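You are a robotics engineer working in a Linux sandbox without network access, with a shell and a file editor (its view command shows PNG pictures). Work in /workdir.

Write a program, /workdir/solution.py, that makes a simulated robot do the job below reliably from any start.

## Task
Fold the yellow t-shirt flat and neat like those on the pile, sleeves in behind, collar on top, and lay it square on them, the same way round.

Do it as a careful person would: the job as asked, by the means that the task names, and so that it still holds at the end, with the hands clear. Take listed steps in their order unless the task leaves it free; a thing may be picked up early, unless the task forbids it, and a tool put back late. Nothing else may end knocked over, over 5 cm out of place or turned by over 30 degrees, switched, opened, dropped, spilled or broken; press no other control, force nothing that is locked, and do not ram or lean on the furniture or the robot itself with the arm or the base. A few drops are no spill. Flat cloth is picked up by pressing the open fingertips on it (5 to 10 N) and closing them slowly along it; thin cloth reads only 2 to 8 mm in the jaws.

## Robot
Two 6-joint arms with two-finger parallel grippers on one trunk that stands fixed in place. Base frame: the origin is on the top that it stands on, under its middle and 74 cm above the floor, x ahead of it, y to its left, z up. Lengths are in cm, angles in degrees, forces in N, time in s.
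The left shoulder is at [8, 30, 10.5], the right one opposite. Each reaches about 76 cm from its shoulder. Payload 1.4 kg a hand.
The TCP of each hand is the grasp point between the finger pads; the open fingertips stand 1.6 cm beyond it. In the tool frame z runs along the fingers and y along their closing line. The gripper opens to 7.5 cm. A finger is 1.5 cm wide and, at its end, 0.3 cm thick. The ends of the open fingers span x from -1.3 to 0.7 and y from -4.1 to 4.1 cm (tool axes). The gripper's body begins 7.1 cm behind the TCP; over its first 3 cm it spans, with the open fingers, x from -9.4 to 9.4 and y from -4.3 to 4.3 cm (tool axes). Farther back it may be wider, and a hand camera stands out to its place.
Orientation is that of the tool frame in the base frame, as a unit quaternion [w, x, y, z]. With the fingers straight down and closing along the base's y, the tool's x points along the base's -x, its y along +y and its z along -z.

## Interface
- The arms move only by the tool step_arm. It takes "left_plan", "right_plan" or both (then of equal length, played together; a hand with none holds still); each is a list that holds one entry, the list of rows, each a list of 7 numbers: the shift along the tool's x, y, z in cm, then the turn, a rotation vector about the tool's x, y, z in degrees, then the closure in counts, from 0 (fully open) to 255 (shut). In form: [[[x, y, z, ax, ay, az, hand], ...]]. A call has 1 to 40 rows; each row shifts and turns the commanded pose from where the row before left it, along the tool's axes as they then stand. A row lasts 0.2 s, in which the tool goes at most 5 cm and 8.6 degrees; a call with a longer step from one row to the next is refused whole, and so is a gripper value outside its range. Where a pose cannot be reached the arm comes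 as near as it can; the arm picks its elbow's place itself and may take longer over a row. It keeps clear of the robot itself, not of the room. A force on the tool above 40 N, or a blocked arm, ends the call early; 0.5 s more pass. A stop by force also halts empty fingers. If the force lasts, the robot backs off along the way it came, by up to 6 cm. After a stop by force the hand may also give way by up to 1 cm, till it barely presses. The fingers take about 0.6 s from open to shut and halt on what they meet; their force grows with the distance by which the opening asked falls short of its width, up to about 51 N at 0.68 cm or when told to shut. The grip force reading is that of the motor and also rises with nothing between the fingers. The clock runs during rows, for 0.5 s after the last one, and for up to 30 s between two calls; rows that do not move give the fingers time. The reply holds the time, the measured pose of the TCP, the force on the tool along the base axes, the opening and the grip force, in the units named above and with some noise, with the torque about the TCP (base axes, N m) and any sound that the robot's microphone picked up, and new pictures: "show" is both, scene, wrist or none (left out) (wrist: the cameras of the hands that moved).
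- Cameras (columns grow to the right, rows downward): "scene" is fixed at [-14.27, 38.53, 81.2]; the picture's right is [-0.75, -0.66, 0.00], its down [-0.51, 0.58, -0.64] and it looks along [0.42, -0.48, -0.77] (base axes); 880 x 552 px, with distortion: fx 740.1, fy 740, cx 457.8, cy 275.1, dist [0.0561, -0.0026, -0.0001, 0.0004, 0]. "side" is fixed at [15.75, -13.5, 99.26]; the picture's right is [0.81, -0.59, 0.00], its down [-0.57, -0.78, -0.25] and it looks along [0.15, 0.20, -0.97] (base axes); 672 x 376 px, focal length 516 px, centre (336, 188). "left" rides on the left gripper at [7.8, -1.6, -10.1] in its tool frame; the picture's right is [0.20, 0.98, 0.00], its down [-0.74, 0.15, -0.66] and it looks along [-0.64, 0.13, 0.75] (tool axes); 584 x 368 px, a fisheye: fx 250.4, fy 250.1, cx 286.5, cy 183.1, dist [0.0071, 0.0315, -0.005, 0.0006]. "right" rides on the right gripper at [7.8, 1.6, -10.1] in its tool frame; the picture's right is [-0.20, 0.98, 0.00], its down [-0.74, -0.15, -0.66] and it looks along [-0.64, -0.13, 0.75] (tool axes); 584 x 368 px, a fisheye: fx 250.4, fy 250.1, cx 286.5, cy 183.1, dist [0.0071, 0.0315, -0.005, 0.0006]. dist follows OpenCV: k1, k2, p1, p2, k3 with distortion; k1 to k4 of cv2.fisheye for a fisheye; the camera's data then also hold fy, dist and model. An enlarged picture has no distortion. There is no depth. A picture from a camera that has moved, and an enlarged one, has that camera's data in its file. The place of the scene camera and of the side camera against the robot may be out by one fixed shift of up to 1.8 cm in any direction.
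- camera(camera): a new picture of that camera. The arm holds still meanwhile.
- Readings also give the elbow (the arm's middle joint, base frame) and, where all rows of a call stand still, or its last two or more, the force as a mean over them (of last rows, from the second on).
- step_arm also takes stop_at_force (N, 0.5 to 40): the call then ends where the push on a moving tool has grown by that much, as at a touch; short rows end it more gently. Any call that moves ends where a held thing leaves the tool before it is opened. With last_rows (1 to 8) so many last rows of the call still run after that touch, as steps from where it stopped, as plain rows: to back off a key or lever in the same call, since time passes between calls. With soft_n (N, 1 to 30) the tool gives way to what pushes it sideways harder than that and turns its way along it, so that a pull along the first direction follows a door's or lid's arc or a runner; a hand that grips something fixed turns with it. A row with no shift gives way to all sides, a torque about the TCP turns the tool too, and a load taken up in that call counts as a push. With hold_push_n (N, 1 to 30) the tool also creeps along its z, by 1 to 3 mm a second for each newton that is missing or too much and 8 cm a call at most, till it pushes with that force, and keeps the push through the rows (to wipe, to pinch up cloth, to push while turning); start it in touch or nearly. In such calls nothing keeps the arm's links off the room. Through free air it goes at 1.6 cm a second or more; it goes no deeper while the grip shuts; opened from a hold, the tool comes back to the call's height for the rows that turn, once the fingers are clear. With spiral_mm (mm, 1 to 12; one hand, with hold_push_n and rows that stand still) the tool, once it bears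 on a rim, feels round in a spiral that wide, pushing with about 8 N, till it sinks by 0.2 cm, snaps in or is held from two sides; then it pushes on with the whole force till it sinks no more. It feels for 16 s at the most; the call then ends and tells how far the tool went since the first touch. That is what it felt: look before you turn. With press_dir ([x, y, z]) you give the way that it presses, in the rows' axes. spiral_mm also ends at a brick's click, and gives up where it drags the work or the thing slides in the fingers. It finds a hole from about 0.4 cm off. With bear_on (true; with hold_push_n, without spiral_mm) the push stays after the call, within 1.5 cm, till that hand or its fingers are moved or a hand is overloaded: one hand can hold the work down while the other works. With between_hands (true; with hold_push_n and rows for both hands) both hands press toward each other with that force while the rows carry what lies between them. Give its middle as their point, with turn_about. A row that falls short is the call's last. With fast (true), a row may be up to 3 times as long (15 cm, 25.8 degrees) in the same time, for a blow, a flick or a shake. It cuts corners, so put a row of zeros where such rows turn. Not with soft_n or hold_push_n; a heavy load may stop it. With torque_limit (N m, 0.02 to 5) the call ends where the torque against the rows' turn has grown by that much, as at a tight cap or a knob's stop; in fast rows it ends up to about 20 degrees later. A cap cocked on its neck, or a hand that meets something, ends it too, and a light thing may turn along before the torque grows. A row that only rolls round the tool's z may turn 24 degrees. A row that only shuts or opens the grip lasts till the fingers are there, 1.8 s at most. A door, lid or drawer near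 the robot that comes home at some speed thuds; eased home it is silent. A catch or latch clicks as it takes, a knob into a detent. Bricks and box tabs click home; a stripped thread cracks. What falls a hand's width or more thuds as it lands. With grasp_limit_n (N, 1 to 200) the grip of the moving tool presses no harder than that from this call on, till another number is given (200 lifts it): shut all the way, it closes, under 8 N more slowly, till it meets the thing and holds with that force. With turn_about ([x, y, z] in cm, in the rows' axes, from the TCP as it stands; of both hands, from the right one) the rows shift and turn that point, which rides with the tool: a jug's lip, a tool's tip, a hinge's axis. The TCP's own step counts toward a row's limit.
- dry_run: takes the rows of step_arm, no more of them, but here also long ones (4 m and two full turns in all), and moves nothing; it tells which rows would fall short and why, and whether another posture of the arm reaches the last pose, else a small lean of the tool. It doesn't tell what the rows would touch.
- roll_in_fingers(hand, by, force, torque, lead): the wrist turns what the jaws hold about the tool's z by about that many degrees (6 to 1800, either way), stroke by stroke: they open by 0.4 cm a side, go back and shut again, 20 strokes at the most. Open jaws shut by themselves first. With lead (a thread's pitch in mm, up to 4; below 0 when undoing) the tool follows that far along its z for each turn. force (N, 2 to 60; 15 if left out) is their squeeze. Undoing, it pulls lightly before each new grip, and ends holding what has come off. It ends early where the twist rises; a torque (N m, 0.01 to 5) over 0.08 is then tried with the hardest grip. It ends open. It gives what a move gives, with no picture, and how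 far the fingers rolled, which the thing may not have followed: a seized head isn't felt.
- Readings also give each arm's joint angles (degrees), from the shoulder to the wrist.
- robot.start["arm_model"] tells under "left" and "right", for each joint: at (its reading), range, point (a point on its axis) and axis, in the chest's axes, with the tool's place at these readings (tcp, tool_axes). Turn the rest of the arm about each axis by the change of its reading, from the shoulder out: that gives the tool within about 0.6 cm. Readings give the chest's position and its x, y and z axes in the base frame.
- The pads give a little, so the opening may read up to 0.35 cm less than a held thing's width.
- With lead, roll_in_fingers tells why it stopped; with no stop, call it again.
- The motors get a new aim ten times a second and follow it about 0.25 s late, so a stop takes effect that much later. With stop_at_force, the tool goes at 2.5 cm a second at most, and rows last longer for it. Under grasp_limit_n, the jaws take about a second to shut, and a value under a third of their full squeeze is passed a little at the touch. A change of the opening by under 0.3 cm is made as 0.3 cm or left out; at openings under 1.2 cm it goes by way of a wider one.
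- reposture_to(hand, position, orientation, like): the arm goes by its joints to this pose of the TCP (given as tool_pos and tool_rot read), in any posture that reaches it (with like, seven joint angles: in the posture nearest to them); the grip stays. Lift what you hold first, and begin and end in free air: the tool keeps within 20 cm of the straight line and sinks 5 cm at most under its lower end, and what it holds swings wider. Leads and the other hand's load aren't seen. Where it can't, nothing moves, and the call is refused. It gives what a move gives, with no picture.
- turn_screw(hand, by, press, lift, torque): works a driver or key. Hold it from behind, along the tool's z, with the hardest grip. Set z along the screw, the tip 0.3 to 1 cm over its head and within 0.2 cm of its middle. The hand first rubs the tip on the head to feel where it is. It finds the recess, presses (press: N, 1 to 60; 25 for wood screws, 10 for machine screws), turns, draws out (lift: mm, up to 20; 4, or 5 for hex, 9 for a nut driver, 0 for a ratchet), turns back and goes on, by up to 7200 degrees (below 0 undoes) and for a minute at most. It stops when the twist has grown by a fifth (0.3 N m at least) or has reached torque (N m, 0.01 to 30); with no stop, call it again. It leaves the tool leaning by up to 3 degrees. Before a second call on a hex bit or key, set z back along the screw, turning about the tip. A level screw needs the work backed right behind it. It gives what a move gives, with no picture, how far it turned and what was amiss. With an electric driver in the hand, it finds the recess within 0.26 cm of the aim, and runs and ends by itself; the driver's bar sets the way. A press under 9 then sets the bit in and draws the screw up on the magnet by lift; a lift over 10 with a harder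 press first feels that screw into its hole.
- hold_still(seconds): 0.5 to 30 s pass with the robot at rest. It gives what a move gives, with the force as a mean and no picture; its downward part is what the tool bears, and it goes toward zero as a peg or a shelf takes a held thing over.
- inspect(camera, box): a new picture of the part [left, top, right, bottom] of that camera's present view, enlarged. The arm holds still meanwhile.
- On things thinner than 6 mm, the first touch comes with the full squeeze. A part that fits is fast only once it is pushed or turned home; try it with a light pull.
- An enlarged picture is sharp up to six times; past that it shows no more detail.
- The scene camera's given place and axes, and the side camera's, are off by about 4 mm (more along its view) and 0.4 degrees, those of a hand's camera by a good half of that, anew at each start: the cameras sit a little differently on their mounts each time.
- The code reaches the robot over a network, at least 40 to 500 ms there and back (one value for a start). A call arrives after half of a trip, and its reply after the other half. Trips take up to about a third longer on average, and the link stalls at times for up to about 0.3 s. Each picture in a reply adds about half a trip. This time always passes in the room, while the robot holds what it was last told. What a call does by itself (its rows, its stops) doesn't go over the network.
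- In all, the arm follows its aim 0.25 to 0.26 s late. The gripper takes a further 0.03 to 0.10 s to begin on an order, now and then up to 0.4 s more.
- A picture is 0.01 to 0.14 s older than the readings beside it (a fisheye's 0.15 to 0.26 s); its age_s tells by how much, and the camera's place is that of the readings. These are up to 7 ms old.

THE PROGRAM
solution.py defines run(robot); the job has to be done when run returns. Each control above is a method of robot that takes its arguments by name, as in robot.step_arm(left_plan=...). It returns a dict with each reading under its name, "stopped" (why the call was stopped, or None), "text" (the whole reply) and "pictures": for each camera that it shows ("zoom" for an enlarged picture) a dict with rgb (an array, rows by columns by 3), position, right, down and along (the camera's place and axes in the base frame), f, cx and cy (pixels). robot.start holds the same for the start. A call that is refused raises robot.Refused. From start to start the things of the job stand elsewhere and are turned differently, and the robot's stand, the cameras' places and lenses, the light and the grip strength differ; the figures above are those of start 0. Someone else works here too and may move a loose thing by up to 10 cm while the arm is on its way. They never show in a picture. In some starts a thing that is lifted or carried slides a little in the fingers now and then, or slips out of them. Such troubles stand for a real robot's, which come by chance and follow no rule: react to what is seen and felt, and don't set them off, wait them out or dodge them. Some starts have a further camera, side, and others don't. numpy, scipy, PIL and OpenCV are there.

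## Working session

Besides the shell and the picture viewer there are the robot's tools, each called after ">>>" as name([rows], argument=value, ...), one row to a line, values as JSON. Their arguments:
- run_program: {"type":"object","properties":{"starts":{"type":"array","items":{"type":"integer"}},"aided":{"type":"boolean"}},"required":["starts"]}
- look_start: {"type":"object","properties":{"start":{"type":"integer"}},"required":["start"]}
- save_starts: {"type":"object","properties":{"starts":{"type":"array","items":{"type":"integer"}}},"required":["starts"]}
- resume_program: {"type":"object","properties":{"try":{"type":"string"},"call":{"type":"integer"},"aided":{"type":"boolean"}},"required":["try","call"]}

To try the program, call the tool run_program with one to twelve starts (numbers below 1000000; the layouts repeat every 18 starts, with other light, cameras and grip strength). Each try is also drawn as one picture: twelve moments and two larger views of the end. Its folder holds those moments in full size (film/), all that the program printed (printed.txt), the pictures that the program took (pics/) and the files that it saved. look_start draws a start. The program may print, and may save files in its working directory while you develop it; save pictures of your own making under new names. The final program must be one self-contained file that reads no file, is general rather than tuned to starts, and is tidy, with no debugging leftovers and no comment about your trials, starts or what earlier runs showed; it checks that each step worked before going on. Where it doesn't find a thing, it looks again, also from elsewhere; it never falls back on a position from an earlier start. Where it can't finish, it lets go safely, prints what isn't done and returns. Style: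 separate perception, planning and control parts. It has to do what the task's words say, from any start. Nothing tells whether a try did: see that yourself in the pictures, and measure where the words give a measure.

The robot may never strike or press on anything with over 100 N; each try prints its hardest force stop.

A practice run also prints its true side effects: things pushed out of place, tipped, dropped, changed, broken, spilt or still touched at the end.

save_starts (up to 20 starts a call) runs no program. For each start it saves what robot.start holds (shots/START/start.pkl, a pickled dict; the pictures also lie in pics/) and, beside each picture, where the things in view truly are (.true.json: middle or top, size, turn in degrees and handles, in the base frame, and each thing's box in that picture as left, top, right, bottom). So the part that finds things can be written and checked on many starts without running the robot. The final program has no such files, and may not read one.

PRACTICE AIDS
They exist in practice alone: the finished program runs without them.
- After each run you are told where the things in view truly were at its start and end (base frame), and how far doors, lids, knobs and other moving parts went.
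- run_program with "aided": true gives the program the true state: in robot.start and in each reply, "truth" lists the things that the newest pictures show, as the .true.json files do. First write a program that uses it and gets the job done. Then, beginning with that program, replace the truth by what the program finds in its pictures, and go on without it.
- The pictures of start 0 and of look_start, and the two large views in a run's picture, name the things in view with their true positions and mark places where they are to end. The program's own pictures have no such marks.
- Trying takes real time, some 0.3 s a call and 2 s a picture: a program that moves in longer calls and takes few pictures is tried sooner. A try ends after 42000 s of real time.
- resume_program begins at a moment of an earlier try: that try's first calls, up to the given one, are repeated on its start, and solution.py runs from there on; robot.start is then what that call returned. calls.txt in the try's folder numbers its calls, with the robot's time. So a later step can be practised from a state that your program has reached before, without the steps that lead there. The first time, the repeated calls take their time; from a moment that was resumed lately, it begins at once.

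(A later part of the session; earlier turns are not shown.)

```bash
cd /workdir && ls && wc -l src/*.py exp/*.py && cat src/a_model.py
```

```text
build.py
dev
devlib.py
ed.py
exp
fake.py
log.txt
mont.py
pics
replan.py
rows.py
runs
sh2.sh
shots
show.sh
solution.py
src
stages.py
start0
steps.py
tmp
troubles.py
zooms.py
  228 src/a_model.py
  346 src/b_percept.py
  523 src/c_plan.py
  397 src/d_control.py
   86 src/dev.py
    6 exp/a.py
   25 exp/base.py
  208 exp/lib.py
 1819 total
"""Spread out the yellow t-shirt, fold it like those on the pile and lay it on them.

Lengths are in cm and angles in degrees, in the robot's base frame. The file has four parts:
models (robot, cameras, shirt), perception, planning and control.
"""
import itertools
from dataclasses import dataclass, replace

import cv2
import numpy as np
from scipy import ndimage, optimize
from scipy.spatial import cKDTree
from scipy.spatial.transform import Rotation

# ======================================================================================
# Models
# ======================================================================================

HANDS = ("left", "right")
SIDE = {"left": 1, "right": -1}
UP = np.array([0.0, 0.0, 1.0])
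FINGERS_DOWN = np.diag([-1.0, 1.0, -1.0])
TIP_IN_TOOL = np.array([-0.3, 0.0, 1.6])
FULL_GAP = 7.5
SHUT_FINGERS = np.array([[x, side * y, z] for side in (1, -1) for x, y, z in
                         ((1.0, 0.6, 1.9), (-1.6, 0.6, 1.9), (1.8, 3.3, -4.5), (-5.0, 3.3, -4.5), (1.0, 4.8, -7.5), (-6.0, 4.8, -7.5))])

# Upright parts of the stand (x, y, height, radius), and the plates under the arms.
POSTS = np.array([[0, 0, 3, 5.8], [0, 0, 70, 2.5], [6, 30, 10, 6.0], [6, -30, 10, 6.0]])
POLE_LEAN = 0.16
PLATE_X, PLATE_Y = (2.4, 9.6), (20.0, 40.0)

# Balls (x, y, z, radius) that enclose the left hand's fingers, body and camera, in the tool frame.
FINGER_BALLS = 4
HAND_BALLS = np.array([[-0.3, 2.5, -0.5, 1.8], [-0.3, -2.5, -0.5, 1.8], [-2.5, 3, -5.2, 2.8], [-2.5, -3, -5.2, 2.8],
                       [-4.4, 2.8, -8.4, 3.6], [-4.4, -2.8, -8.4, 3.6], [-4.4, 0, -13, 3.4],
                       [2.5, -0.9, -11.6, 1.6], [8.8, -1.7, -11.4, 2.2]])


def length(v):
    return np.linalg.norm(v, axis=-1)


def unit(v):
    return np.asarray(v, float) / np.maximum(length(v), 1e-9)[..., None]


def angle_of(v):
    return np.degrees(np.arctan2(v[..., 1], v[..., 0]))


def heading(angle):
    return np.stack([np.cos(np.radians(angle)), np.sin(np.radians(angle))], -1)


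def wrapped(angle, period=360.0):
    return (angle + period / 2) % period - period / 2


def turned(points, angle):
    """Plane points turned about the origin."""
    points = np.asarray(points, float)
    return points[..., :1] * heading(angle) + points[..., 1:2] * heading(angle + 90)


def at_height(points, z):
    points = np.asarray(points, float)[..., :2]
    return np.concatenate([points, np.full_like(points[..., :1], z)], -1)


def matrix_of(quaternion):
    return Rotation.from_quat(np.roll(quaternion, -1)).as_matrix()


def resampled(line, step):
    """Points at even steps along a polyline."""
    line = np.asarray(line, float)
    run = np.r_[0, np.cumsum(length(np.diff(line, axis=0)))]
    count = max(int(round(run[-1] / step)), 2)
    stops = (np.arange(count) + 0.5) * run[-1] / count
    return np.stack([np.interp(stops, run, column) for column in line.T], -1)


class Chain:
    """Closed-form kinematics and rough shape of one arm. Poses are given at the fingertips."""

    def __init__(self, hand, model, chest):
        live = [i for i, axis in enumerate(model["axis"]) if np.any(axis)]
        point, axis = np.array(model["point"])[live] + chest, unit(np.array(model["axis"])[live])
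        tool = Rotation.from_matrix(np.array(model["tool_axes"]).T).as_matrix()
        tip = np.array(model["tcp"]) + chest + tool @ TIP_IN_TOOL
        wrist = point[5] + axis[5] * ((point[4] - point[5]) @ axis[5])
        self.range = np.array(model["range"])[live]
        self.foot = point[0, :2]
        self.shoulder = length((point[1] - point[0])[:2]), point[1, 2]
        self.links = length(np.diff([*point[1:4], wrist], axis=0))
        self.wrist_in_tool = tool.T @ (wrist - tip)
        self.hand_balls = HAND_BALLS[:, :3] * [1, SIDE[hand], 1] - TIP_IN_TOOL
        self.radii = np.r_[HAND_BALLS[:, 3], 3.8, 4.0, 4.4, 3.8, 3.8, 4.4, 5.5, 3.8, 3.8, 3.8, 4.2]
        self.sign = np.sign([axis[0, 2], 1, 1, 1, np.cross(axis[4], tool[:, 2]) @ axis[3], -axis[5] @ tool[:, 2]])
        self.zero = np.array(model["at"])[live] - self._solve(tip, tool)[0]

    def _solve(self, tip, rot):
        """Joint angles and the places of the joints from wrist to shoulder; NaN where out of reach."""
        wrist = tip + rot @ self.wrist_in_tool
        flat = wrist[..., :2] - self.foot
        out = at_height(unit(flat), 0.0)
        along = rot[..., 2]
        pitch = np.arctan2((along * out).sum(-1), along[..., 2]) % (2 * np.pi)
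        swing = np.arcsin(np.clip(along[..., 1] * out[..., 0] - along[..., 0] * out[..., 1], -1, 1))

        def ray(tilt):
            return out * np.sin(tilt)[..., None] + UP * np.cos(tilt)[..., None]

        hinge = ray(pitch + np.pi / 2)
        roll = np.arctan2((rot[..., 1] * hinge).sum(-1), (rot[..., 0] * hinge).sum(-1))
        a, b, c = self.links
        r = length(flat) - self.shoulder[0] - c * np.sin(pitch)
        z = wrist[..., 2] - self.shoulder[1] - c * np.cos(pitch)
        with np.errstate(invalid="ignore"):
            elbow = np.arccos((r * r + z * z - a * a - b * b) / (2 * a * b))
        upper = np.arctan2(r, z) - np.arctan2(b * np.sin(elbow), a + b * np.cos(elbow))
        angles = np.stack([np.arctan2(flat[..., 1], flat[..., 0]), upper, elbow, pitch - upper - elbow, swing, roll], -1)
        shoulder = at_height(self.foot, self.shoulder[1]) + self.shoulder[0] * out
        places = wrist, wrist - 5.5 * hinge, wrist - c * ray(pitch), shoulder + a * ray(upper), shoulder
        return np.degrees(angles) * self.sign, places, ray(upper + elbow - np.pi / 2)

    def slack(self, tip, rot):
        """Degrees left to the nearest joint limit; negative where a pose is out of reach."""
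        angles = self._solve(tip, rot)[0]
        room = np.minimum(angles + self.zero - self.range[:, 0], self.range[:, 1] - angles - self.zero).min(-1)
        return np.nan_to_num(np.minimum(room, (angles[..., 2] - 14) / 3), nan=-99.0)

    def balls(self, tip, rot):
        """Centres of the balls that enclose hand and arm."""
        _, (wrist, motor, end, elbow, shoulder), crest = self._solve(tip, rot)
        links = (end, elbow + 5 * crest), (elbow, shoulder)
        arm = [wrist, motor] + [a + share * (b - a) for a, b in links for share in (0, 0.25, 0.5, 0.75)] + [shoulder]
        hand = tip[..., None, :] + self.hand_balls @ np.swapaxes(rot, -1, -2)
        return np.concatenate([hand, np.stack(arm, -2)], -2)

    def clearance(self, balls):
        """Least gap of hand and forearm to the stand, and of the hand to its own upper arm."""
        hand, free = len(HAND_BALLS), len(self.radii) - 4
        offset = balls[..., :free, None, :] - POSTS[:, :3]
        offset[..., 2] = np.maximum(offset[..., 2], 0)
        stand = length(offset) - POSTS[:, 3] - self.radii[:free, None]
        own = length(balls[..., :hand, None, :] - balls[..., None, free:, :]) - self.radii[:hand, None] - self.radii[free:]
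        return np.minimum(stand.min((-2, -1)), own.min((-2, -1)))

    def bearing(self, point):
        return angle_of(np.asarray(point, float)[..., :2] - self.foot)


class View:
    """One picture with its camera."""

    def __init__(self, picture, shift=0.0):
        self.rgb = picture["rgb"]
        self.pos = np.array(picture["position"], float) + shift
        self.axes = np.array([picture["right"], picture["down"], picture["along"]], float)
        self.focal = np.array([picture["f"], picture.get("fy", picture["f"])], float)
        self.centre = np.array([picture["cx"], picture["cy"]], float)
        self.dist = np.array(picture.get("dist", np.zeros(5)), float)
        self.fisheye = picture.get("model") == "fisheye"
        self.clear = np.ones(self.rgb.shape[:2], np.float32)

    def block(self, corners):
        """Marks as hidden what lies behind the solid with these corners."""
        pixels = self.project(corners, np.pi / 2)
        cv2.fillConvexPoly(self.clear, cv2.convexHull(np.rint(pixels).astype(np.int32)), 0)

    def project(self, points, widest=1.0):
        """Pixels of points in space; far outside the picture for points out of view."""
        d = (np.asarray(points, float) - self.pos) @ self.axes.T
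        k = self.dist
        if self.fisheye:
            r = np.maximum(length(d[..., :2]), 1e-9)
            a = np.arctan2(r, d[..., 2])
            a2 = a * a
            xy = d[..., :2] * (a * (1 + a2 * (k[0] + a2 * (k[1] + a2 * (k[2] + a2 * k[3])))) / r)[..., None]
            ahead = a < widest
        else:
            x, y = np.moveaxis(d[..., :2] / np.maximum(d[..., 2:], 1), -1, 0)
            r2 = np.minimum(x * x + y * y, 4)
            s = 1 + r2 * (k[0] + r2 * (k[1] + r2 * k[4]))
            xy = np.stack([x * s + 2 * k[2] * x * y + k[3] * (r2 + 2 * x * x),
                           y * s + k[2] * (r2 + 2 * y * y) + 2 * k[3] * x * y], -1)
            ahead = d[..., 2] > 1
        return np.where(ahead[..., None], xy * self.focal + self.centre, -1e4)

    def on_plane(self, pixels, z):
        """Where the rays through these pixels meet the level plane at height z."""
        pixels = np.asarray(pixels, float)
        camera = np.array([[self.focal[0], 0, self.centre[0]], [0, self.focal[1], self.centre[1]], [0, 0, 1]])
        undistort = cv2.fisheye.undistortPoints if self.fisheye else cv2.undistortPoints
        rays = at_height(undistort(pixels.reshape(-1, 1, 2), camera, self.dist).reshape(pixels.shape), 1.0) @ self.axes
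        return (self.pos + rays * (z - self.pos[2]) / np.minimum(rays[..., 2:], -1e-3))[..., :2]


class Pattern:
    """The rim of a shirt: x runs from the collar down its length, y across from the middle."""

    def __init__(self, half, dip):
        """Takes the edges of one half, from the lower end up to the neck, and the depth of the neckline."""
        mirrored = [np.array(edge[::-1]) * [1, -1] for edge in half[::-1]]
        end = [mirrored[-1][-1], half[0][0]]
        neck = [NECK, (0.8 * dip, 2.8), (dip, 0.0), (0.8 * dip, -2.8), mirrored[0][0]]
        edges = [resampled(edge, 1.0) for edge in [end, *half, neck, *mirrored]]
        self.middle = np.array([half[0][0][0] / 2, 0.0])
        self.points = np.concatenate(edges)
        self.normals = np.concatenate([turned(unit(np.gradient(edge, axis=0)), -90) for edge in edges])
        self.edge = np.concatenate([np.full(len(edge), i) for i, edge in enumerate(edges)])
        self.corners = np.flatnonzero(self.edge != np.roll(self.edge, 1))
        self.tree = cKDTree(self.points)

    def outside(self, points):
        """How far points lie outside the rim; negative inside it."""
        nearest = self.tree.query(points)[1]
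        return ((points - self.points[nearest]) * self.normals[nearest]).sum(-1)


SHIRT_LENGTH, FOLDED_LENGTH, FOLDED_WIDTH = 43.2, 22.9, 18.9
PILE_HEIGHT, PILE_RIM_HEIGHT, PACKET_RIM_HEIGHT = 4.2, 2.5, 1.6
NECK, SLEEVE_TIP, CUFF_END, ARMPIT, HEM = (0.0, 5.1), (11.0, 25.1), (19.1, 19.7), (17.6, 16.2), (SHIRT_LENGTH, 16.2)
PRINT = np.array([17.0, 0.0])
OPEN = Pattern([[HEM, ARMPIT], [ARMPIT, CUFF_END], [CUFF_END, SLEEVE_TIP], [SLEEVE_TIP, (4.4, 13.5), (1.7, 6.9), NECK]], 1.2)
FOLDED = Pattern([[(FOLDED_LENGTH, FOLDED_WIDTH / 2), (1.8, FOLDED_WIDTH / 2)], [(1.8, FOLDED_WIDTH / 2), NECK]], 0.0)
```

```bash
cd /workdir && cat src/b_percept.py
```

```text
# ======================================================================================
# Perception
# ======================================================================================

CELL = 0.25
GRID_ORIGIN = np.array([-20.0, -85.0])
GRID = GRID_ORIGIN + CELL * np.moveaxis(np.indices((340, 680)), 0, -1)
TABLE_TINT = 0.78, 1.21


def sampled(image, pixels):
    pixels = np.asarray(pixels, np.float32)
    rows = pixels.reshape(-1, pixels.shape[-2], 2)
    return cv2.remap(image, rows[..., 0], rows[..., 1], cv2.INTER_LINEAR).reshape(pixels.shape[:-1] + image.shape[2:])


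def on_grid(layer, points):
    """Values of a plan-view layer at points of the table plane."""
    cells = np.clip(np.rint((np.asarray(points)[..., :2] - GRID_ORIGIN) / CELL).astype(int), 0, np.array(layer.shape[:2]) - 1)
    return layer[cells[..., 0], cells[..., 1]]


def grown(mask, by):
    """The mask widened by so many cm, or narrowed if that is negative."""
    disc = cv2.getStructuringElement(cv2.MORPH_ELLIPSE, (2 * int(round(abs(by) / CELL)) + 1,) * 2)
    return (cv2.dilate if by > 0 else cv2.erode)(mask.astype(np.uint8), disc) > 0


def largest_patch(mask):
    labels, count = ndimage.label(mask)
    return labels == 1 + np.argmax(np.bincount(labels.ravel())[1:]) if count else mask


def hull_of(mask):
    corners = cv2.convexHull(cv2.findNonZero(mask.astype(np.uint8)))
    return cv2.fillConvexPoly(np.zeros(mask.shape, np.uint8), corners, 1) > 0


def depth_of(mask):
    """For each cell, how far it lies inside the mask."""
    return CELL * cv2.distanceTransform(mask.astype(np.uint8), cv2.DIST_L2, 5)


def area_of(mask):
    return np.count_nonzero(mask) * CELL ** 2


def balanced(rgb):
    """The picture without its colour cast, judged by the blue table."""
    r, g, b = (rgb[::4, ::4].reshape(-1, 3).astype(np.float32) + 4).T
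    table = (r > 0.64 * g) & (r < 0.95 * g) & (b > g) & (b < 1.5 * g) & (b > 1.2 * r) & (g > 45) & (b < 250)
    if table.sum() < 200:
        return rgb
    gain = [TABLE_TINT[0] / np.median(r[table] / g[table]), 1, TABLE_TINT[1] / np.median(b[table] / g[table])]
    return np.clip(rgb * np.float32(gain / np.max(gain)), 0, 255).astype(np.uint8)


class Colours:
    """Colour classes of a picture, from ratios that do not depend on its brightness."""

    def __init__(self, rgb):
        r, g, b = np.moveaxis(cv2.GaussianBlur(rgb.astype(np.float32), (0, 0), 0.7) + 4, -1, 0)
        self.value = np.maximum(np.maximum(r, g), b)
        self.yellow = (b < 0.58 * g) & (g > 0.62 * r) & (g < 1.06 * r) & (r > 35)
        self.warm = (b < 0.85 * g) & (g > 0.55 * r) & (g < 1.1 * r) & (r > 30)
        self.orange = (g < 0.58 * r) & (b < 0.5 * r) & (r > 60)
        self.teal = (r < 0.65 * g) & (b < 1.14 * g) & (b > 0.72 * g) & (g > 30)
        self.blue = (b > 1.08 * g) & (g > 1.08 * r) & (b > 1.27 * r) & (b > 35)
        self.pale = (b > 0.78 * g) & (r > 0.85 * b) & (g > 0.8 * r)


def camera_shift(view):
    """How far a fixed camera truly stands from its given place, judged by the dark plates under the arms."""
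    points, normals = [], []
    for side in (1, -1):
        for x in np.arange(PLATE_X[0] + 0.6, PLATE_X[1] - 0.5, 0.4):
            points += [(x, side * PLATE_Y[0]), (x, side * PLATE_Y[1])]
            normals += [(0, -side), (0, side)]
        for y in np.r_[PLATE_Y[0] + np.arange(0.6, 7, 0.6), PLATE_Y[1] - np.arange(0.6, 7, 0.6)]:
            points += [(PLATE_X[0], side * y), (PLATE_X[1], side * y)]
            normals += [(-1, 0), (1, 0)]
    points, normals = at_height(points, 0.2), at_height(normals, 0.0)
    rgb = view.rgb.astype(np.float32)
    blue = cv2.GaussianBlur(np.maximum(rgb[..., 2] - rgb[..., 0], 0), (0, 0), 0.7)
    dark = cv2.GaussianBlur((rgb.max(-1) < 110).astype(np.float32), (0, 0), 0.7)
    best = np.zeros(3)
    for span, step, gap in ((3.0, 0.5, 0.5), (0.6, 0.15, 0.25)):
        axis = np.arange(-span, span + 1e-6, step)
        shifts = best + np.stack(np.meshgrid(axis, axis, axis), -1).reshape(-1, 3)
        inner = view.project(points - gap * normals - shifts[:, None])
        outer = view.project(points + gap * normals - shifts[:, None])
        score = (np.maximum(sampled(blue, outer) - sampled(blue, inner), 0) * sampled(dark, inner)).sum(1)
        best = shifts[np.argmax(score / max(score.max(), 1) - 0.004 * (shifts ** 2).sum(1))]
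    return best


def unblocked(view, balls):
    """Picture mask that is 1 where none of the balls (x, y, z, radius) or the stand is in the way."""
    mask = view.clear.copy()
    stand = [(x - POLE_LEAN * z, y, z, 0.8 * radius) for x, y, top, radius in POSTS for z in np.arange(0, top + 1, 2.0)]
    for *centre, radius in [*balls, *stand]:
        depth = (centre - view.pos) @ view.axes[2]
        if depth > 1:
            pixel = view.project(centre)
            cv2.circle(mask, (int(pixel[0]), int(pixel[1])), int((radius + 0.7) * view.focal[0] / depth), 0, -1)
    return mask


class PlanView:
    """The table from straight above, put together from several pictures; earlier ones take precedence."""

    def __init__(self, views, balls, z=0.4):
        self.rgb = np.zeros(GRID.shape[:2] + (3,), np.uint8)
        self.seen = np.zeros(GRID.shape[:2], bool)
        self.z = z
        for view in views:
            self.add(view, balls)

    def add(self, view, balls):
        pixels = view.project(at_height(GRID, self.z))
        new = (sampled(unblocked(view, balls), pixels) > 0.99) & ~self.seen
        self.rgb[new] = sampled(balanced(view.rgb), pixels)[new]
        self.seen |= new


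def find_table(plan):
    """Front edge (x), right edge and left edge (y) of the blue top, as far as it is seen."""
    top = grown(grown(Colours(plan.rgb).blue & plan.seen, -1.5), 1.5)
    top &= largest_patch(grown(top, 12))
    edges = []
    for axis, way in ((0, 1), (1, -1), (1, 1)):
        ends = np.where(top, way * GRID[..., axis], -np.inf).max(axis)
        edges.append(way * np.sort(ends)[-int(8 / CELL)])
    return edges


@dataclass
class Outline:
    """The shirt from above: its region, its rim (anticlockwise, in steps of RIM_STEP) and its print."""
    mask: np.ndarray
    rim: np.ndarray
    normals: np.ndarray
    sure: np.ndarray
    printed: np.ndarray

    def corners(self, reach=3.0):
        """Indices of the rim's outward corners, with the angle and the inward direction along the whole rim."""
        count = int(reach / RIM_STEP)
        back, ahead = np.roll(self.rim, count, 0) - self.rim, np.roll(self.rim, -count, 0) - self.rim
        angle = (angle_of(back) - angle_of(ahead)) % 360
        sharpest = angle == ndimage.minimum_filter1d(angle, 2 * count - 1, mode="wrap")
        return np.flatnonzero(sharpest & (angle < 155) & self.sure), angle, heading(angle_of(ahead) + angle / 2)


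RIM_STEP = 0.5


def outline_of(mask, seen, ink):
    contour = max(cv2.findContours(mask.astype(np.uint8), cv2.RETR_EXTERNAL, cv2.CHAIN_APPROX_NONE)[0], key=len)
    rim = ndimage.gaussian_filter1d(GRID_ORIGIN + CELL * contour[:, 0, ::-1], 1.2, axis=0, mode="wrap")
    rim = resampled(np.r_[rim, rim[:1]], RIM_STEP)
    normals = turned(unit(np.roll(rim, -2, 0) - np.roll(rim, 2, 0)), -90)
    return Outline(mask, rim, normals, on_grid(grown(seen, -0.75), rim), ink & grown(mask, -1.0))


def find_shirt(plan, table, folded=False):
    """The outline of the yellow shirt on the table (a mask), or None. A folded one is taken to run straight where it is hidden."""
    colours = Colours(plan.rgb)
    core = grown(grown(colours.yellow & plan.seen & table, -0.25), 0.25)
    core &= largest_patch(grown(core, 1.5))
    if area_of(core) < 60:
        return None
    core = ndimage.binary_propagation(core, mask=colours.yellow & plan.seen & grown(table, 4))
    filled = ndimage.binary_fill_holes(core | (grown(core, 0.25) & colours.warm & table))
    bright = colours.value > 0.75 * np.median(colours.value[core])
    ink = (colours.pale & bright | colours.orange) & plan.seen & grown(grown(filled, 4), -4)
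    ink = grown(grown(ink, -0.25), 0.25) & grown(table, -0.5)
    mask = largest_patch(ndimage.binary_fill_holes(grown(grown(filled | ink, 0.25), -0.25)))
    if folded:
        mask |= hull_of(mask) & ~plan.seen
    return outline_of(mask, plan.seen, ink | colours.blue)


@dataclass
class Frame:
    """A shirt's own axes on the table: from the middle of its collar end, x runs down its length."""
    origin: np.ndarray
    angle: float

    def place(self, points):
        return self.origin + turned(points, self.angle)

    def local(self, points):
        return turned(np.asarray(points)[..., :2] - self.origin, -self.angle)


@dataclass
class Match(Frame):
    """A placing of the flat pattern on an outline; fit tells for each pattern point how well it lies on the rim."""
    fit: np.ndarray
    score: float


def likely_placings(pattern, rim, normals, count=70):
    """Origins and angles of the pattern that many pairs of like-turned rim and pattern points vote for."""
    turn = angle_of(normals)[:, None] - angle_of(pattern.normals)
    corner = rim.min(0) - 35
    size = (rim.max(0) + 36 - corner).astype(int)
    found = []
    for angle in range(0, 360, 4):
        i, j = np.nonzero(np.abs(wrapped(turn - angle)) < 12)
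        cells = np.rint(rim[i] - turned(pattern.points[j] - pattern.middle, angle) - corner).astype(int)
        weight = 1 / np.sqrt(np.bincount(pattern.edge))[pattern.edge[j]]
        votes = np.bincount(cells[:, 0] * size[1] + cells[:, 1], weight, size.prod()).reshape(size)
        votes = cv2.GaussianBlur(votes.astype(np.float32), (0, 0), 0.8)
        peaks = np.argwhere((votes == cv2.dilate(votes, np.ones((5, 5)))) & (votes > 0.75 * votes.max()))
        found += [(votes[tuple(p)], *(corner + p - turned(pattern.middle, angle)), angle) for p in peaks]
    found = np.array(sorted(found, reverse=True)[:count])
    return found[:, 1:3], found[:, 3]


def settle(points, normals, outline, origins, angles):
    """Shifts and turns each placing of a shape till it lies best on the rim. Returns origins, angles and the fit of each point."""
    rim = outline.rim[outline.sure]
    tree = cKDTree(np.c_[rim, 3 * outline.normals[outline.sure]])
    for slack in (1.5, 1.2, 0.9, 0.7, 0.7, 0.7):
        arms, facing = turned(points, angles[:, None]), turned(normals, angles[:, None])
        gap, nearest = tree.query(np.concatenate([origins[:, None] + arms, 3 * facing], -1), distance_upper_bound=3)
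        fit = np.exp(-0.5 * (gap / slack) ** 2)
        miss = ((rim[nearest % len(rim)] - origins[:, None] - arms) * facing).sum(-1)
        slope = np.concatenate([facing, (turned(arms, 90) * facing).sum(-1, keepdims=True)], -1)
        step = np.linalg.solve(np.einsum("kn,kni,knj->kij", fit, slope, slope) + np.diag([1, 1, 100]),
                               np.einsum("kn,kni->ki", fit * miss, slope)[..., None])[..., 0]
        origins, angles = origins + step[:, :2], angles + np.degrees(step[:, 2])
    return origins, angles, np.minimum(1.25 * fit, 1)


def match_pattern(pattern, outline, print_bonus=3.0):
    """The distinct ways in which part of the pattern fits the outline, best first."""
    placings = likely_placings(pattern, outline.rim[outline.sure], outline.normals[outline.sure])
    cloth, ink = GRID[::6, ::6][outline.mask[::6, ::6]], GRID[outline.printed]
    matches = []
    for origin, angle, row in zip(*settle(pattern.points, pattern.normals, outline, *placings)):
        match = Match(origin, angle, row, 0.0)
        edges = (np.sqrt(np.bincount(pattern.edge, row) + 1) - 1).sum()
        corners = (row[pattern.corners - 2] * row[pattern.corners + 1]).sum()
        match.score = 2 * edges + 2 * corners + 8 * (pattern.outside(match.local(cloth)) < 0.5).mean()
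        if len(ink) > 50 and length(match.local(ink.mean(0)) - PRINT) < 5:
            match.score += print_bonus
        matches.append(match)
    distinct = []
    for match in sorted(matches, key=lambda m: -m.score):
        if all(abs(wrapped(match.angle - m.angle)) > 15 or length(match.origin - m.origin) > 6 for m in distinct):
            distinct.append(match)
    return distinct


def follow(frame, before, part, after, shift):
    """The frame of a part of the rim (a mask of its points) that should have moved by about this shift; None if it lies elsewhere."""
    origins, angles, fit = settle(frame.local(before.rim[part]), turned(before.normals[part], -frame.angle), after,
                                  frame.origin + np.outer([1.0, 0.5, 0.0], shift), np.full(3, frame.angle))
    best = np.argmax(fit.sum(1) - np.arange(3))
    return Frame(origins[best], angles[best]) if fit[best].sum() * RIM_STEP > 10 else None


def print_area(outline, frame):
    """How much of the print shows, where it belongs."""
    return area_of(outline.printed & (length(frame.local(GRID) - PRINT) < 9))


def local_shift(outline, frame, part, reach):
    """How far a part of the pattern (a mask of its points) has to be shifted, in the frame's axes, to lie on the rim."""
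    axis = np.arange(-reach, reach + 0.01, 0.2)
    shifts = np.stack(np.meshgrid(axis, axis), -1).reshape(-1, 2)
    tree = cKDTree(np.c_[frame.local(outline.rim), turned(outline.normals, -frame.angle)])
    gaps = tree.query(np.c_[OPEN.points, OPEN.normals][part] + np.c_[shifts, 0 * shifts][:, None])[0]
    return shifts[np.argmin(np.minimum(gaps, 1.2).mean(1) + 0.01 * length(shifts))]


@dataclass
class Slab(Frame):
    """A folded shirt as a rectangle, with what spoils that shape."""
    length: float = FOLDED_LENGTH
    width: float = FOLDED_WIDTH
    taper: float = 0.0
    skew: float = 0.0
    overhang: float = 0.0
    fill: float = 1.0
    collar: float = 0.0

    def middle(self):
        return self.place([self.length / 2, 0])

    def moved(self, middle, angle):
        return replace(self, origin=middle - self.length / 2 * heading(angle), angle=angle)

    def outside(self, points):
        """How far points lie outside the rectangle; negative inside it."""
        size = np.array([self.length, self.width])
        return (abs(self.local(points) - [self.length / 2, 0]) - size / 2).max(-1)


def median_line(x, y):
    """Slope and offset of a line through points, unmoved by a few strays."""
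    i, j = np.nonzero(x[:, None] - x > 3)
    slope = np.median((y[i] - y[j]) / (x[i] - x[j])) if len(i) else 0.0
    return slope, np.median(y - slope * x)


def folded_edge(outline, frame, side):
    """How far a shirt's folded side lies from its middle line at the collar and at the hem, and by how much it bulges."""
    (x, y), facing = (frame.local(outline.rim) * [1, side]).T, side * turned(outline.normals, -frame.angle)[:, 1]
    slope, offset = median_line(x[facing > 0.8], y[facing > 0.8])
    return offset + slope * np.array([0, SHIRT_LENGTH]), (y - slope * x - offset).max()


def fit_slab(outline, angle):
    """The rectangle of a folded shirt whose length runs from the collar roughly in this direction."""
    frame = Frame(GRID[outline.mask].mean(0), angle)
    for _ in range(3):
        (x, y), facing = frame.local(outline.rim).T, turned(outline.normals, -frame.angle)
        sides = [(side * facing[:, 1] > 0.8) & (side * y > 0) for side in (1, -1)]
        (left_slope, left), (right_slope, right) = (median_line(x[side], y[side]) for side in sides)
        frame = Frame(frame.place([0, (left + right) / 2]), frame.angle + np.degrees((left_slope + right_slope) / 2))
    end = (facing[:, 0] > 0.8) & (x > 0)
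    skew, far = median_line(y[end], x[end])
    near = np.sort(x)[2]
    slab = Slab(frame.place([near, 0]), frame.angle, far - near, left - right)
    slab.taper, slab.skew = (left_slope - right_slope) * slab.length, skew * slab.width
    slab.overhang = slab.outside(outline.rim).max()
    slab.fill = outline.mask[slab.outside(GRID) < 0].mean()
    slab.collar = local_shift(outline, slab, length(OPEN.points) < 7.5, 4.6)[1]
    return slab


def find_pile(plan):
    """The teal shirt on the pile: the match of the folded pattern that agrees best with its rim and print, or None."""
    colours = Colours(plan.rgb)
    teal = grown(grown(colours.teal & plan.seen, -0.25), 0.25)
    teal &= largest_patch(grown(grown(teal, -0.5), 3))
    if area_of(teal) < 40:
        return None
    ink = colours.pale & (colours.value > 1.1 * np.median(colours.value[teal])) | colours.orange
    outline = outline_of(hull_of(teal), plan.seen & ~colours.yellow & grown(teal, 3), ink)
    return match_pattern(FOLDED, outline, 12.0)[0] if outline.sure.sum() > 20 else None
```

```bash
cd /workdir && sed -n 1,270p src/c_plan.py
```

```text
# ======================================================================================
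# Planning
# ======================================================================================

ARM_SPACE_X = (-19.0, 54.5)
PACKET_LENGTH = 22.0  # The shirt is folded to this length; it grows a little as it is turned over.
SCOOP_SLANT, SCOOP_DEPTH = 45.0, 6.5


@dataclass(frozen=True)
class Aim:
    """A hand's goal: fingertip place, turn about the vertical, lean of the fingers toward x and y, and opening."""
    pos: np.ndarray
    yaw: float = 0.0
    lean: tuple = (0.0, 0.0)
    gap: float = 0.0

    @staticmethod
    def of(vector):
        return Aim(vector[:3], vector[3], tuple(vector[4:6]), vector[6])

    def vector(self):
        return np.r_[self.pos, self.yaw, self.lean, self.gap]

    def to(self, pos=None, **changes):
        return replace(self, pos=np.array(self.pos if pos is None else pos, float), **changes)

    def raised(self, by, **changes):
        return self.to(self.pos + by * UP, **changes)

    def carried(self, pivot, place, turn):
        """The shut hand, moved along with a point of the table plane to a new place and turned about it."""
        return Aim(place + at_height(turned(self.pos[:2] - pivot, turn), 0.0), self.yaw + turn, tuple(turned(self.lean, turn)))


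@dataclass(frozen=True)
class Leg:
    """A stretch of motion to these aims; with swing it goes round the arms' feet instead of straight."""
    aims: dict
    speed: float = 45.0
    seconds: float = 0.2
    swing: bool = False


@dataclass(frozen=True)
class Grasp:
    """A pinch on the cloth: its middle, the direction of the closing line, and the opening to begin with."""
    point: np.ndarray
    closing: float
    gap: float


def leaning(lean):
    lean = np.radians(lean)
    axis = np.stack([lean[..., 1], -lean[..., 0], 0 * lean[..., 0]], -1)
    return Rotation.from_rotvec(axis.reshape(-1, 3)).as_matrix().reshape(axis.shape + (3,))


def orient(chain, aims, tilts=np.arange(0.0, 150.0, 1.5)):
    """Tool orientations for aim vectors, tilted outward as far as the arm's reach demands; the tilt is inf if none will do."""
    wish = leaning(aims[:, 4:6]) @ Rotation.from_rotvec(aims[:, 3:4] * UP, degrees=True).as_matrix() @ FINGERS_DOWN
    rots = leaning(unit(aims[:, :2] - chain.foot)[:, None] * tilts[:, None]) @ wish[:, None]
    slack = chain.slack(aims[:, None, :3], rots)
    best, rows = np.argmax(np.minimum(slack, 4.0), axis=1), np.arange(len(aims))
    return rots[rows, best], np.where(slack[rows, best] > 1, tilts[best], np.inf)


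def between(chain, start, end, shares, swing):
    """Aim vectors at these shares of the way, which runs straight or, with swing, round the arm's foot."""
    aims = start + shares[:, None] * (end - start)
    if swing:
        ends = np.array([start[:2], end[:2]])
        radius = np.interp(shares, (0, 1), length(ends - chain.foot))
        aims[:, :2] = chain.foot + radius[:, None] * heading(np.interp(shares, (0, 1), chain.bearing(ends)))
    return aims


def off_the_foot(chain, place, radius):
    """The place, moved forward if need be to lie this far from the arm's foot."""
    least = chain.foot[0] + np.sqrt(max(radius ** 2 - (place[1] - chain.foot[1]) ** 2, 0))
    return np.array([max(place[0], least), place[1], place[2]])


class Site:
    """The table top, the part of it where the fingers can work, and the lane between its side edge and the pile."""

    def __init__(self, edges, pile=None):
        self.front, right, left = edges
        x, y = GRID[..., 0], GRID[..., 1]
        self.table = (x < self.front) & (y > right) & (y < left)
        self.taken = pile.outside(GRID) < 3.0 if pile else np.zeros_like(self.table)
        stand = (length(GRID[..., None, :] - POSTS[:, :2]) < POSTS[:, 3] + 6.5).any(-1)
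        self.free = grown(self.table & ~stand & ~self.taken, -0.75)
        others = y[self.taken & (x > PLATE_X[1])]
        self.lane = np.max(np.r_[others[others < 0] + 3, right, -32]), np.min(np.r_[others[others > 0] - 3, left, 32])
        self.far = min(self.front, 48.0)
        self.centre = np.array([self.far - 16, self.middle(46)])

    def middle(self, span):
        """The y nearest to straight ahead at which something this wide fits into the lane."""
        low, high = self.lane[0] + span / 2, self.lane[1] - span / 2
        return np.clip(0, low, high) if low < high else (low + high) / 2


class Postures:
    """Picks turns and leans of the hands that the arms can take without meeting the stand or each other."""

    def __init__(self, chains, site):
        self.chains, self.site = chains, site

    def _judge(self, hand, aims, tilts):
        """The cost of each aim vector (inf where it cannot be taken) and the arm's balls there."""
        chain = self.chains[hand]
        rots, tilt = orient(chain, aims, tilts)
        balls = chain.balls(aims[:, :3], rots)
        inside = (balls[..., 0] - chain.radii > ARM_SPACE_X[0]) & (balls[..., 0] + chain.radii < ARM_SPACE_X[1])
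        ground = 0.5 + (PILE_HEIGHT + 0.5) * on_grid(self.site.taken, np.nan_to_num(balls))
        inside[:, FINGER_BALLS:] &= (balls[..., 2] - chain.radii > ground)[:, FINGER_BALLS:]
        room, roll = chain.clearance(balls), abs(aims[:, 3] - chain.bearing(aims))
        cost = 0.3 * tilt + 6 * np.maximum(4 - room, 0) + 0.5 * np.maximum(roll - 95, 0)
        return np.where((room > 1.5) & (roll < 150) & inside.all(-1), cost, np.inf), balls

    def _gap(self, left, right):
        radii = self.chains["left"].radii
        return (length(left[..., :, None, :] - right[..., None, :, :]) - radii - radii[:, None]).min((-2, -1))

    def strains(self, hand, aims, exact=False):
        """The cost of each of these aims; with exact, no tilt for the sake of reach is allowed."""
        return self._judge(hand, np.array([aim.vector() for aim in aims]), np.arange(0.0, 1 if exact else 61, 3))[0]

    def strain(self, hand, aims, exact=False):
        return self.strains(hand, aims, exact).max()

    def facing(self, hand, place, yaw):
        """This yaw, give or take full turns, as the wrist takes it at that place."""
        bearing = self.chains[hand].bearing(place)
        return bearing + wrapped(yaw - bearing)

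    def splayed(self, aims):
        """The cost and the aims of two hands, leant toward each other just so far that their bodies keep clear."""
        extra = np.stack(np.meshgrid(*[np.arange(-12, 43, 6)] * 2), -1).reshape(-1, 2)
        line = unit(aims["left"].pos - aims["right"].pos)[:2]
        cost, rows, balls = 0.2 * abs(extra).sum(1), {}, []
        for hand, lean in zip(HANDS, extra.T):
            rows[hand] = np.tile(aims[hand].vector(), (len(extra), 1))
            rows[hand][:, 4:6] -= SIDE[hand] * lean[:, None] * line
            strain, shape = self._judge(hand, rows[hand], np.arange(0.0, 50, 3))
            cost = cost + strain
            balls.append(shape)
        cost = np.where(self._gap(*balls) > 2.5, cost, np.inf)
        best = np.argmin(np.minimum(cost, 1e3 + abs(extra).sum(1)))
        return cost[best], {hand: Aim.of(rows[hand][best]) for hand in HANDS}

    def _ways(self, hand, start, end):
        """The best few ways by one stop between two aim vectors: their costs, stops, and the arm's balls along them."""
        chain, shares, stops, detours = self.chains[hand], np.arange(1, 7) / 6, [], []
        for travelled, rolled, wider in itertools.product((0.5, 0.15, 0.85), (0.5, 0.0, 1.0), (0, 5, -5, 10, -10)):
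            stop = between(chain, start, end, np.array([travelled]), True)[0]
            stop[:2] += wider * unit(stop[:2] - chain.foot)
            stop[2] = max(stop[2], min(max(start[2], end[2]), 13.0))
            stop[3:6] = start[3:6] + rolled * (end - start)[3:6]
            stops.append(stop)
            detours.append(abs(wider) + 10 * abs(travelled - 0.5) + 10 * abs(rolled - 0.5))
        aims = np.array([[between(chain, start, stop, shares, True), between(chain, stop, end, shares, True)] for stop in stops])
        strain, balls = self._judge(hand, aims.reshape(-1, len(start)), np.arange(0.0, 120, 6))
        cost = np.minimum(strain, 150).reshape(len(stops), -1).sum(1) / 3 + detours
        order = np.argsort(cost)[:14]
        return cost[order], np.array(stops)[order], balls.reshape(len(stops), -1, *balls.shape[1:])[order]

    def route(self, starts, ends):
        """Two legs through free air from the aims of both hands to the new aims of one or both."""
        costs, stops, balls = zip(*(self._ways(hand, starts[hand].vector(), ends.get(hand, starts[hand]).vector()) for hand in HANDS))
        crowding = np.nan_to_num(np.maximum(2.5 - self._gap(balls[0][:, None], balls[1]), 0)).sum(-1)
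        picks = np.unravel_index(np.argmin(costs[0][:, None] + costs[1] + 20 * crowding), crowding.shape)
        middle = {hand: Aim.of(rows[i]) for hand, rows, i in zip(HANDS, stops, picks) if hand in ends}
        return [Leg(middle, 60, swing=True), Leg(ends, 60, swing=True)]

    def _shortlist(self, hand, aims, cost, tilts):
        strain, balls = self._judge(hand, aims, tilts)
        cost = cost + strain
        order = np.argsort(cost)[:min(150, np.isfinite(cost).sum())]
        return aims[order], cost[order], balls[order]

    def _cheapest(self, options):
        """The total cost and the aims of the best options that keep clear of each other; (inf, None) if there are none."""
        if any(len(cost) == 0 for _, cost, _ in options.values()):
            return np.inf, None
        picks = dict.fromkeys(options, 0)
        if len(options) == 2:
            (_, left_cost, left), (_, right_cost, right) = (options[hand] for hand in HANDS)
            best = np.inf
            for i in range(len(left)):
                if left_cost[i] + right_cost[0] >= best:
                    break
                clear = np.flatnonzero(self._gap(left[i], right) > 2.2)
                if len(clear) and left_cost[i] + right_cost[clear[0]] < best:
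                    best, picks = left_cost[i] + right_cost[clear[0]], {"left": i, "right": clear[0]}
            if best == np.inf:
                return np.inf, None
        return (sum(options[hand][1][i] for hand, i in picks.items()),
                {hand: Aim.of(options[hand][0][i]) for hand, i in picks.items()})

    def for_pinch(self, grasps, turn=0.0, twist_cost=1.0):
        """Aims with both fingertips level on the table, leaving the wrists room to turn the cloth afterwards."""
        options = {}
        for hand, grasp in grasps.items():
            twist, lean = (a.ravel() for a in np.meshgrid(np.arange(-180, 180, 10), np.arange(-45, 61, 7.5)))
            yaw = self.facing(hand, grasp.point, grasp.closing - 90 + twist)
            aims = np.tile(Aim(at_height(grasp.point, 0.0), gap=grasp.gap).vector(), (len(yaw), 1))
            aims[:, 3], aims[:, 4:6] = yaw, heading(yaw) * lean[:, None]
            tips = [grasp.point + side * (grasp.gap / 2 + 0.3) * heading(yaw + 90) for side in (1, -1)]
            cost = twist_cost * abs(wrapped(twist, 180)) + 0.5 * abs(lean) + sum(60 * ~on_grid(self.site.table, tip) for tip in tips)
            cost = np.where(on_grid(self.site.taken, tips).any(0), np.inf, cost)
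            cost = cost + 0.1 * abs(yaw + turn + 20 * SIDE[hand])
            options[hand] = self._shortlist(hand, aims, cost, np.zeros(1))
        return self._cheapest(options)

    def share(self, grasps):
        """Gives one or two grasps to the hands that take them best. Returns their aims, or None."""
        results = []
        for hands in (HANDS, HANDS[::-1]):
            given = dict(zip(hands, grasps))
            turn = wrapped(90 - angle_of(given["left"].point - given["right"].point)) if len(given) == 2 else 0.0
            cost, aims = self.for_pinch(given, turn) if abs(turn) < 115 else (np.inf, None)
            results.append((cost + 0.5 * abs(turn) - 0.3 * sum(SIDE[h] * g.point[1] for h, g in given.items()), aims))
        return min(results, key=lambda result: result[0])[1]

    def near(self, wishes):
        """The free aims nearest to these; a place too near the stand is moved forward."""
        for forward in range(0, 12, 2):
            options = {}
            for hand, wish in wishes.items():
                change = np.stack(np.meshgrid(np.arange(-135, 136, 15), [-30, -15, 0, 15, 30], [-30, -15, 0, 15, 30]), -1).reshape(-1, 3)
                aims = np.tile(wish.vector(), (len(change), 1))
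                aims[:, :3] = off_the_foot(self.chains[hand], wish.pos, 14.0) + [forward, 0, 0]
                aims[:, 3:6] += change
                cost = abs(change[:, 0]) + 1.2 * length(change[:, 1:])
                options[hand] = self._shortlist(hand, aims, cost, np.arange(0.0, 150.0, 6.0))
            aims = self._cheapest(options)[1]
            if aims:
                return aims
        return wishes


def edge_grasp(point, inward, depth):
    """A pinch across the rim, with the inner finger this far on the cloth."""
    gap = min(depth + 2.0, FULL_GAP)
    return Grasp(point + (depth - gap / 2) * inward, angle_of(inward), gap)


def usable_corners(outline, site):
    index, angle, inward = outline.corners()
    index = index[on_grid(site.free, outline.rim[index] + 1.5 * inward[index])]
    return outline.rim[index], inward[index], angle[index]


def corner_grasps(outline, site, released, depth, rng):
    """Choices of one or two pinches on an unrecognised shirt, best first, given where the hands last let go of it.

    What hung lowest lies farthest from there, and is a true corner of the shirt."""
    points, inward, angle = usable_corners(outline, site)
    merit = rng.normal(0, 0.5, len(points)) - 0.04 * angle
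    picks = []
    if len(points) and len(released) == 2:
        height = abs((points - released[0]) @ turned(unit(released[0] - released[1]), 90))
        apex = np.argmax(height + merit)
        ends = [np.argmax(merit - length(points - place)) for place in released]
        ends.sort(key=lambda i: rng.normal(0, 2) - length(points[i] - points[apex]))
        picks = [[apex, end] for end in ends if height[apex] > 9 and length(points[apex] - points[end]) > 22]
```

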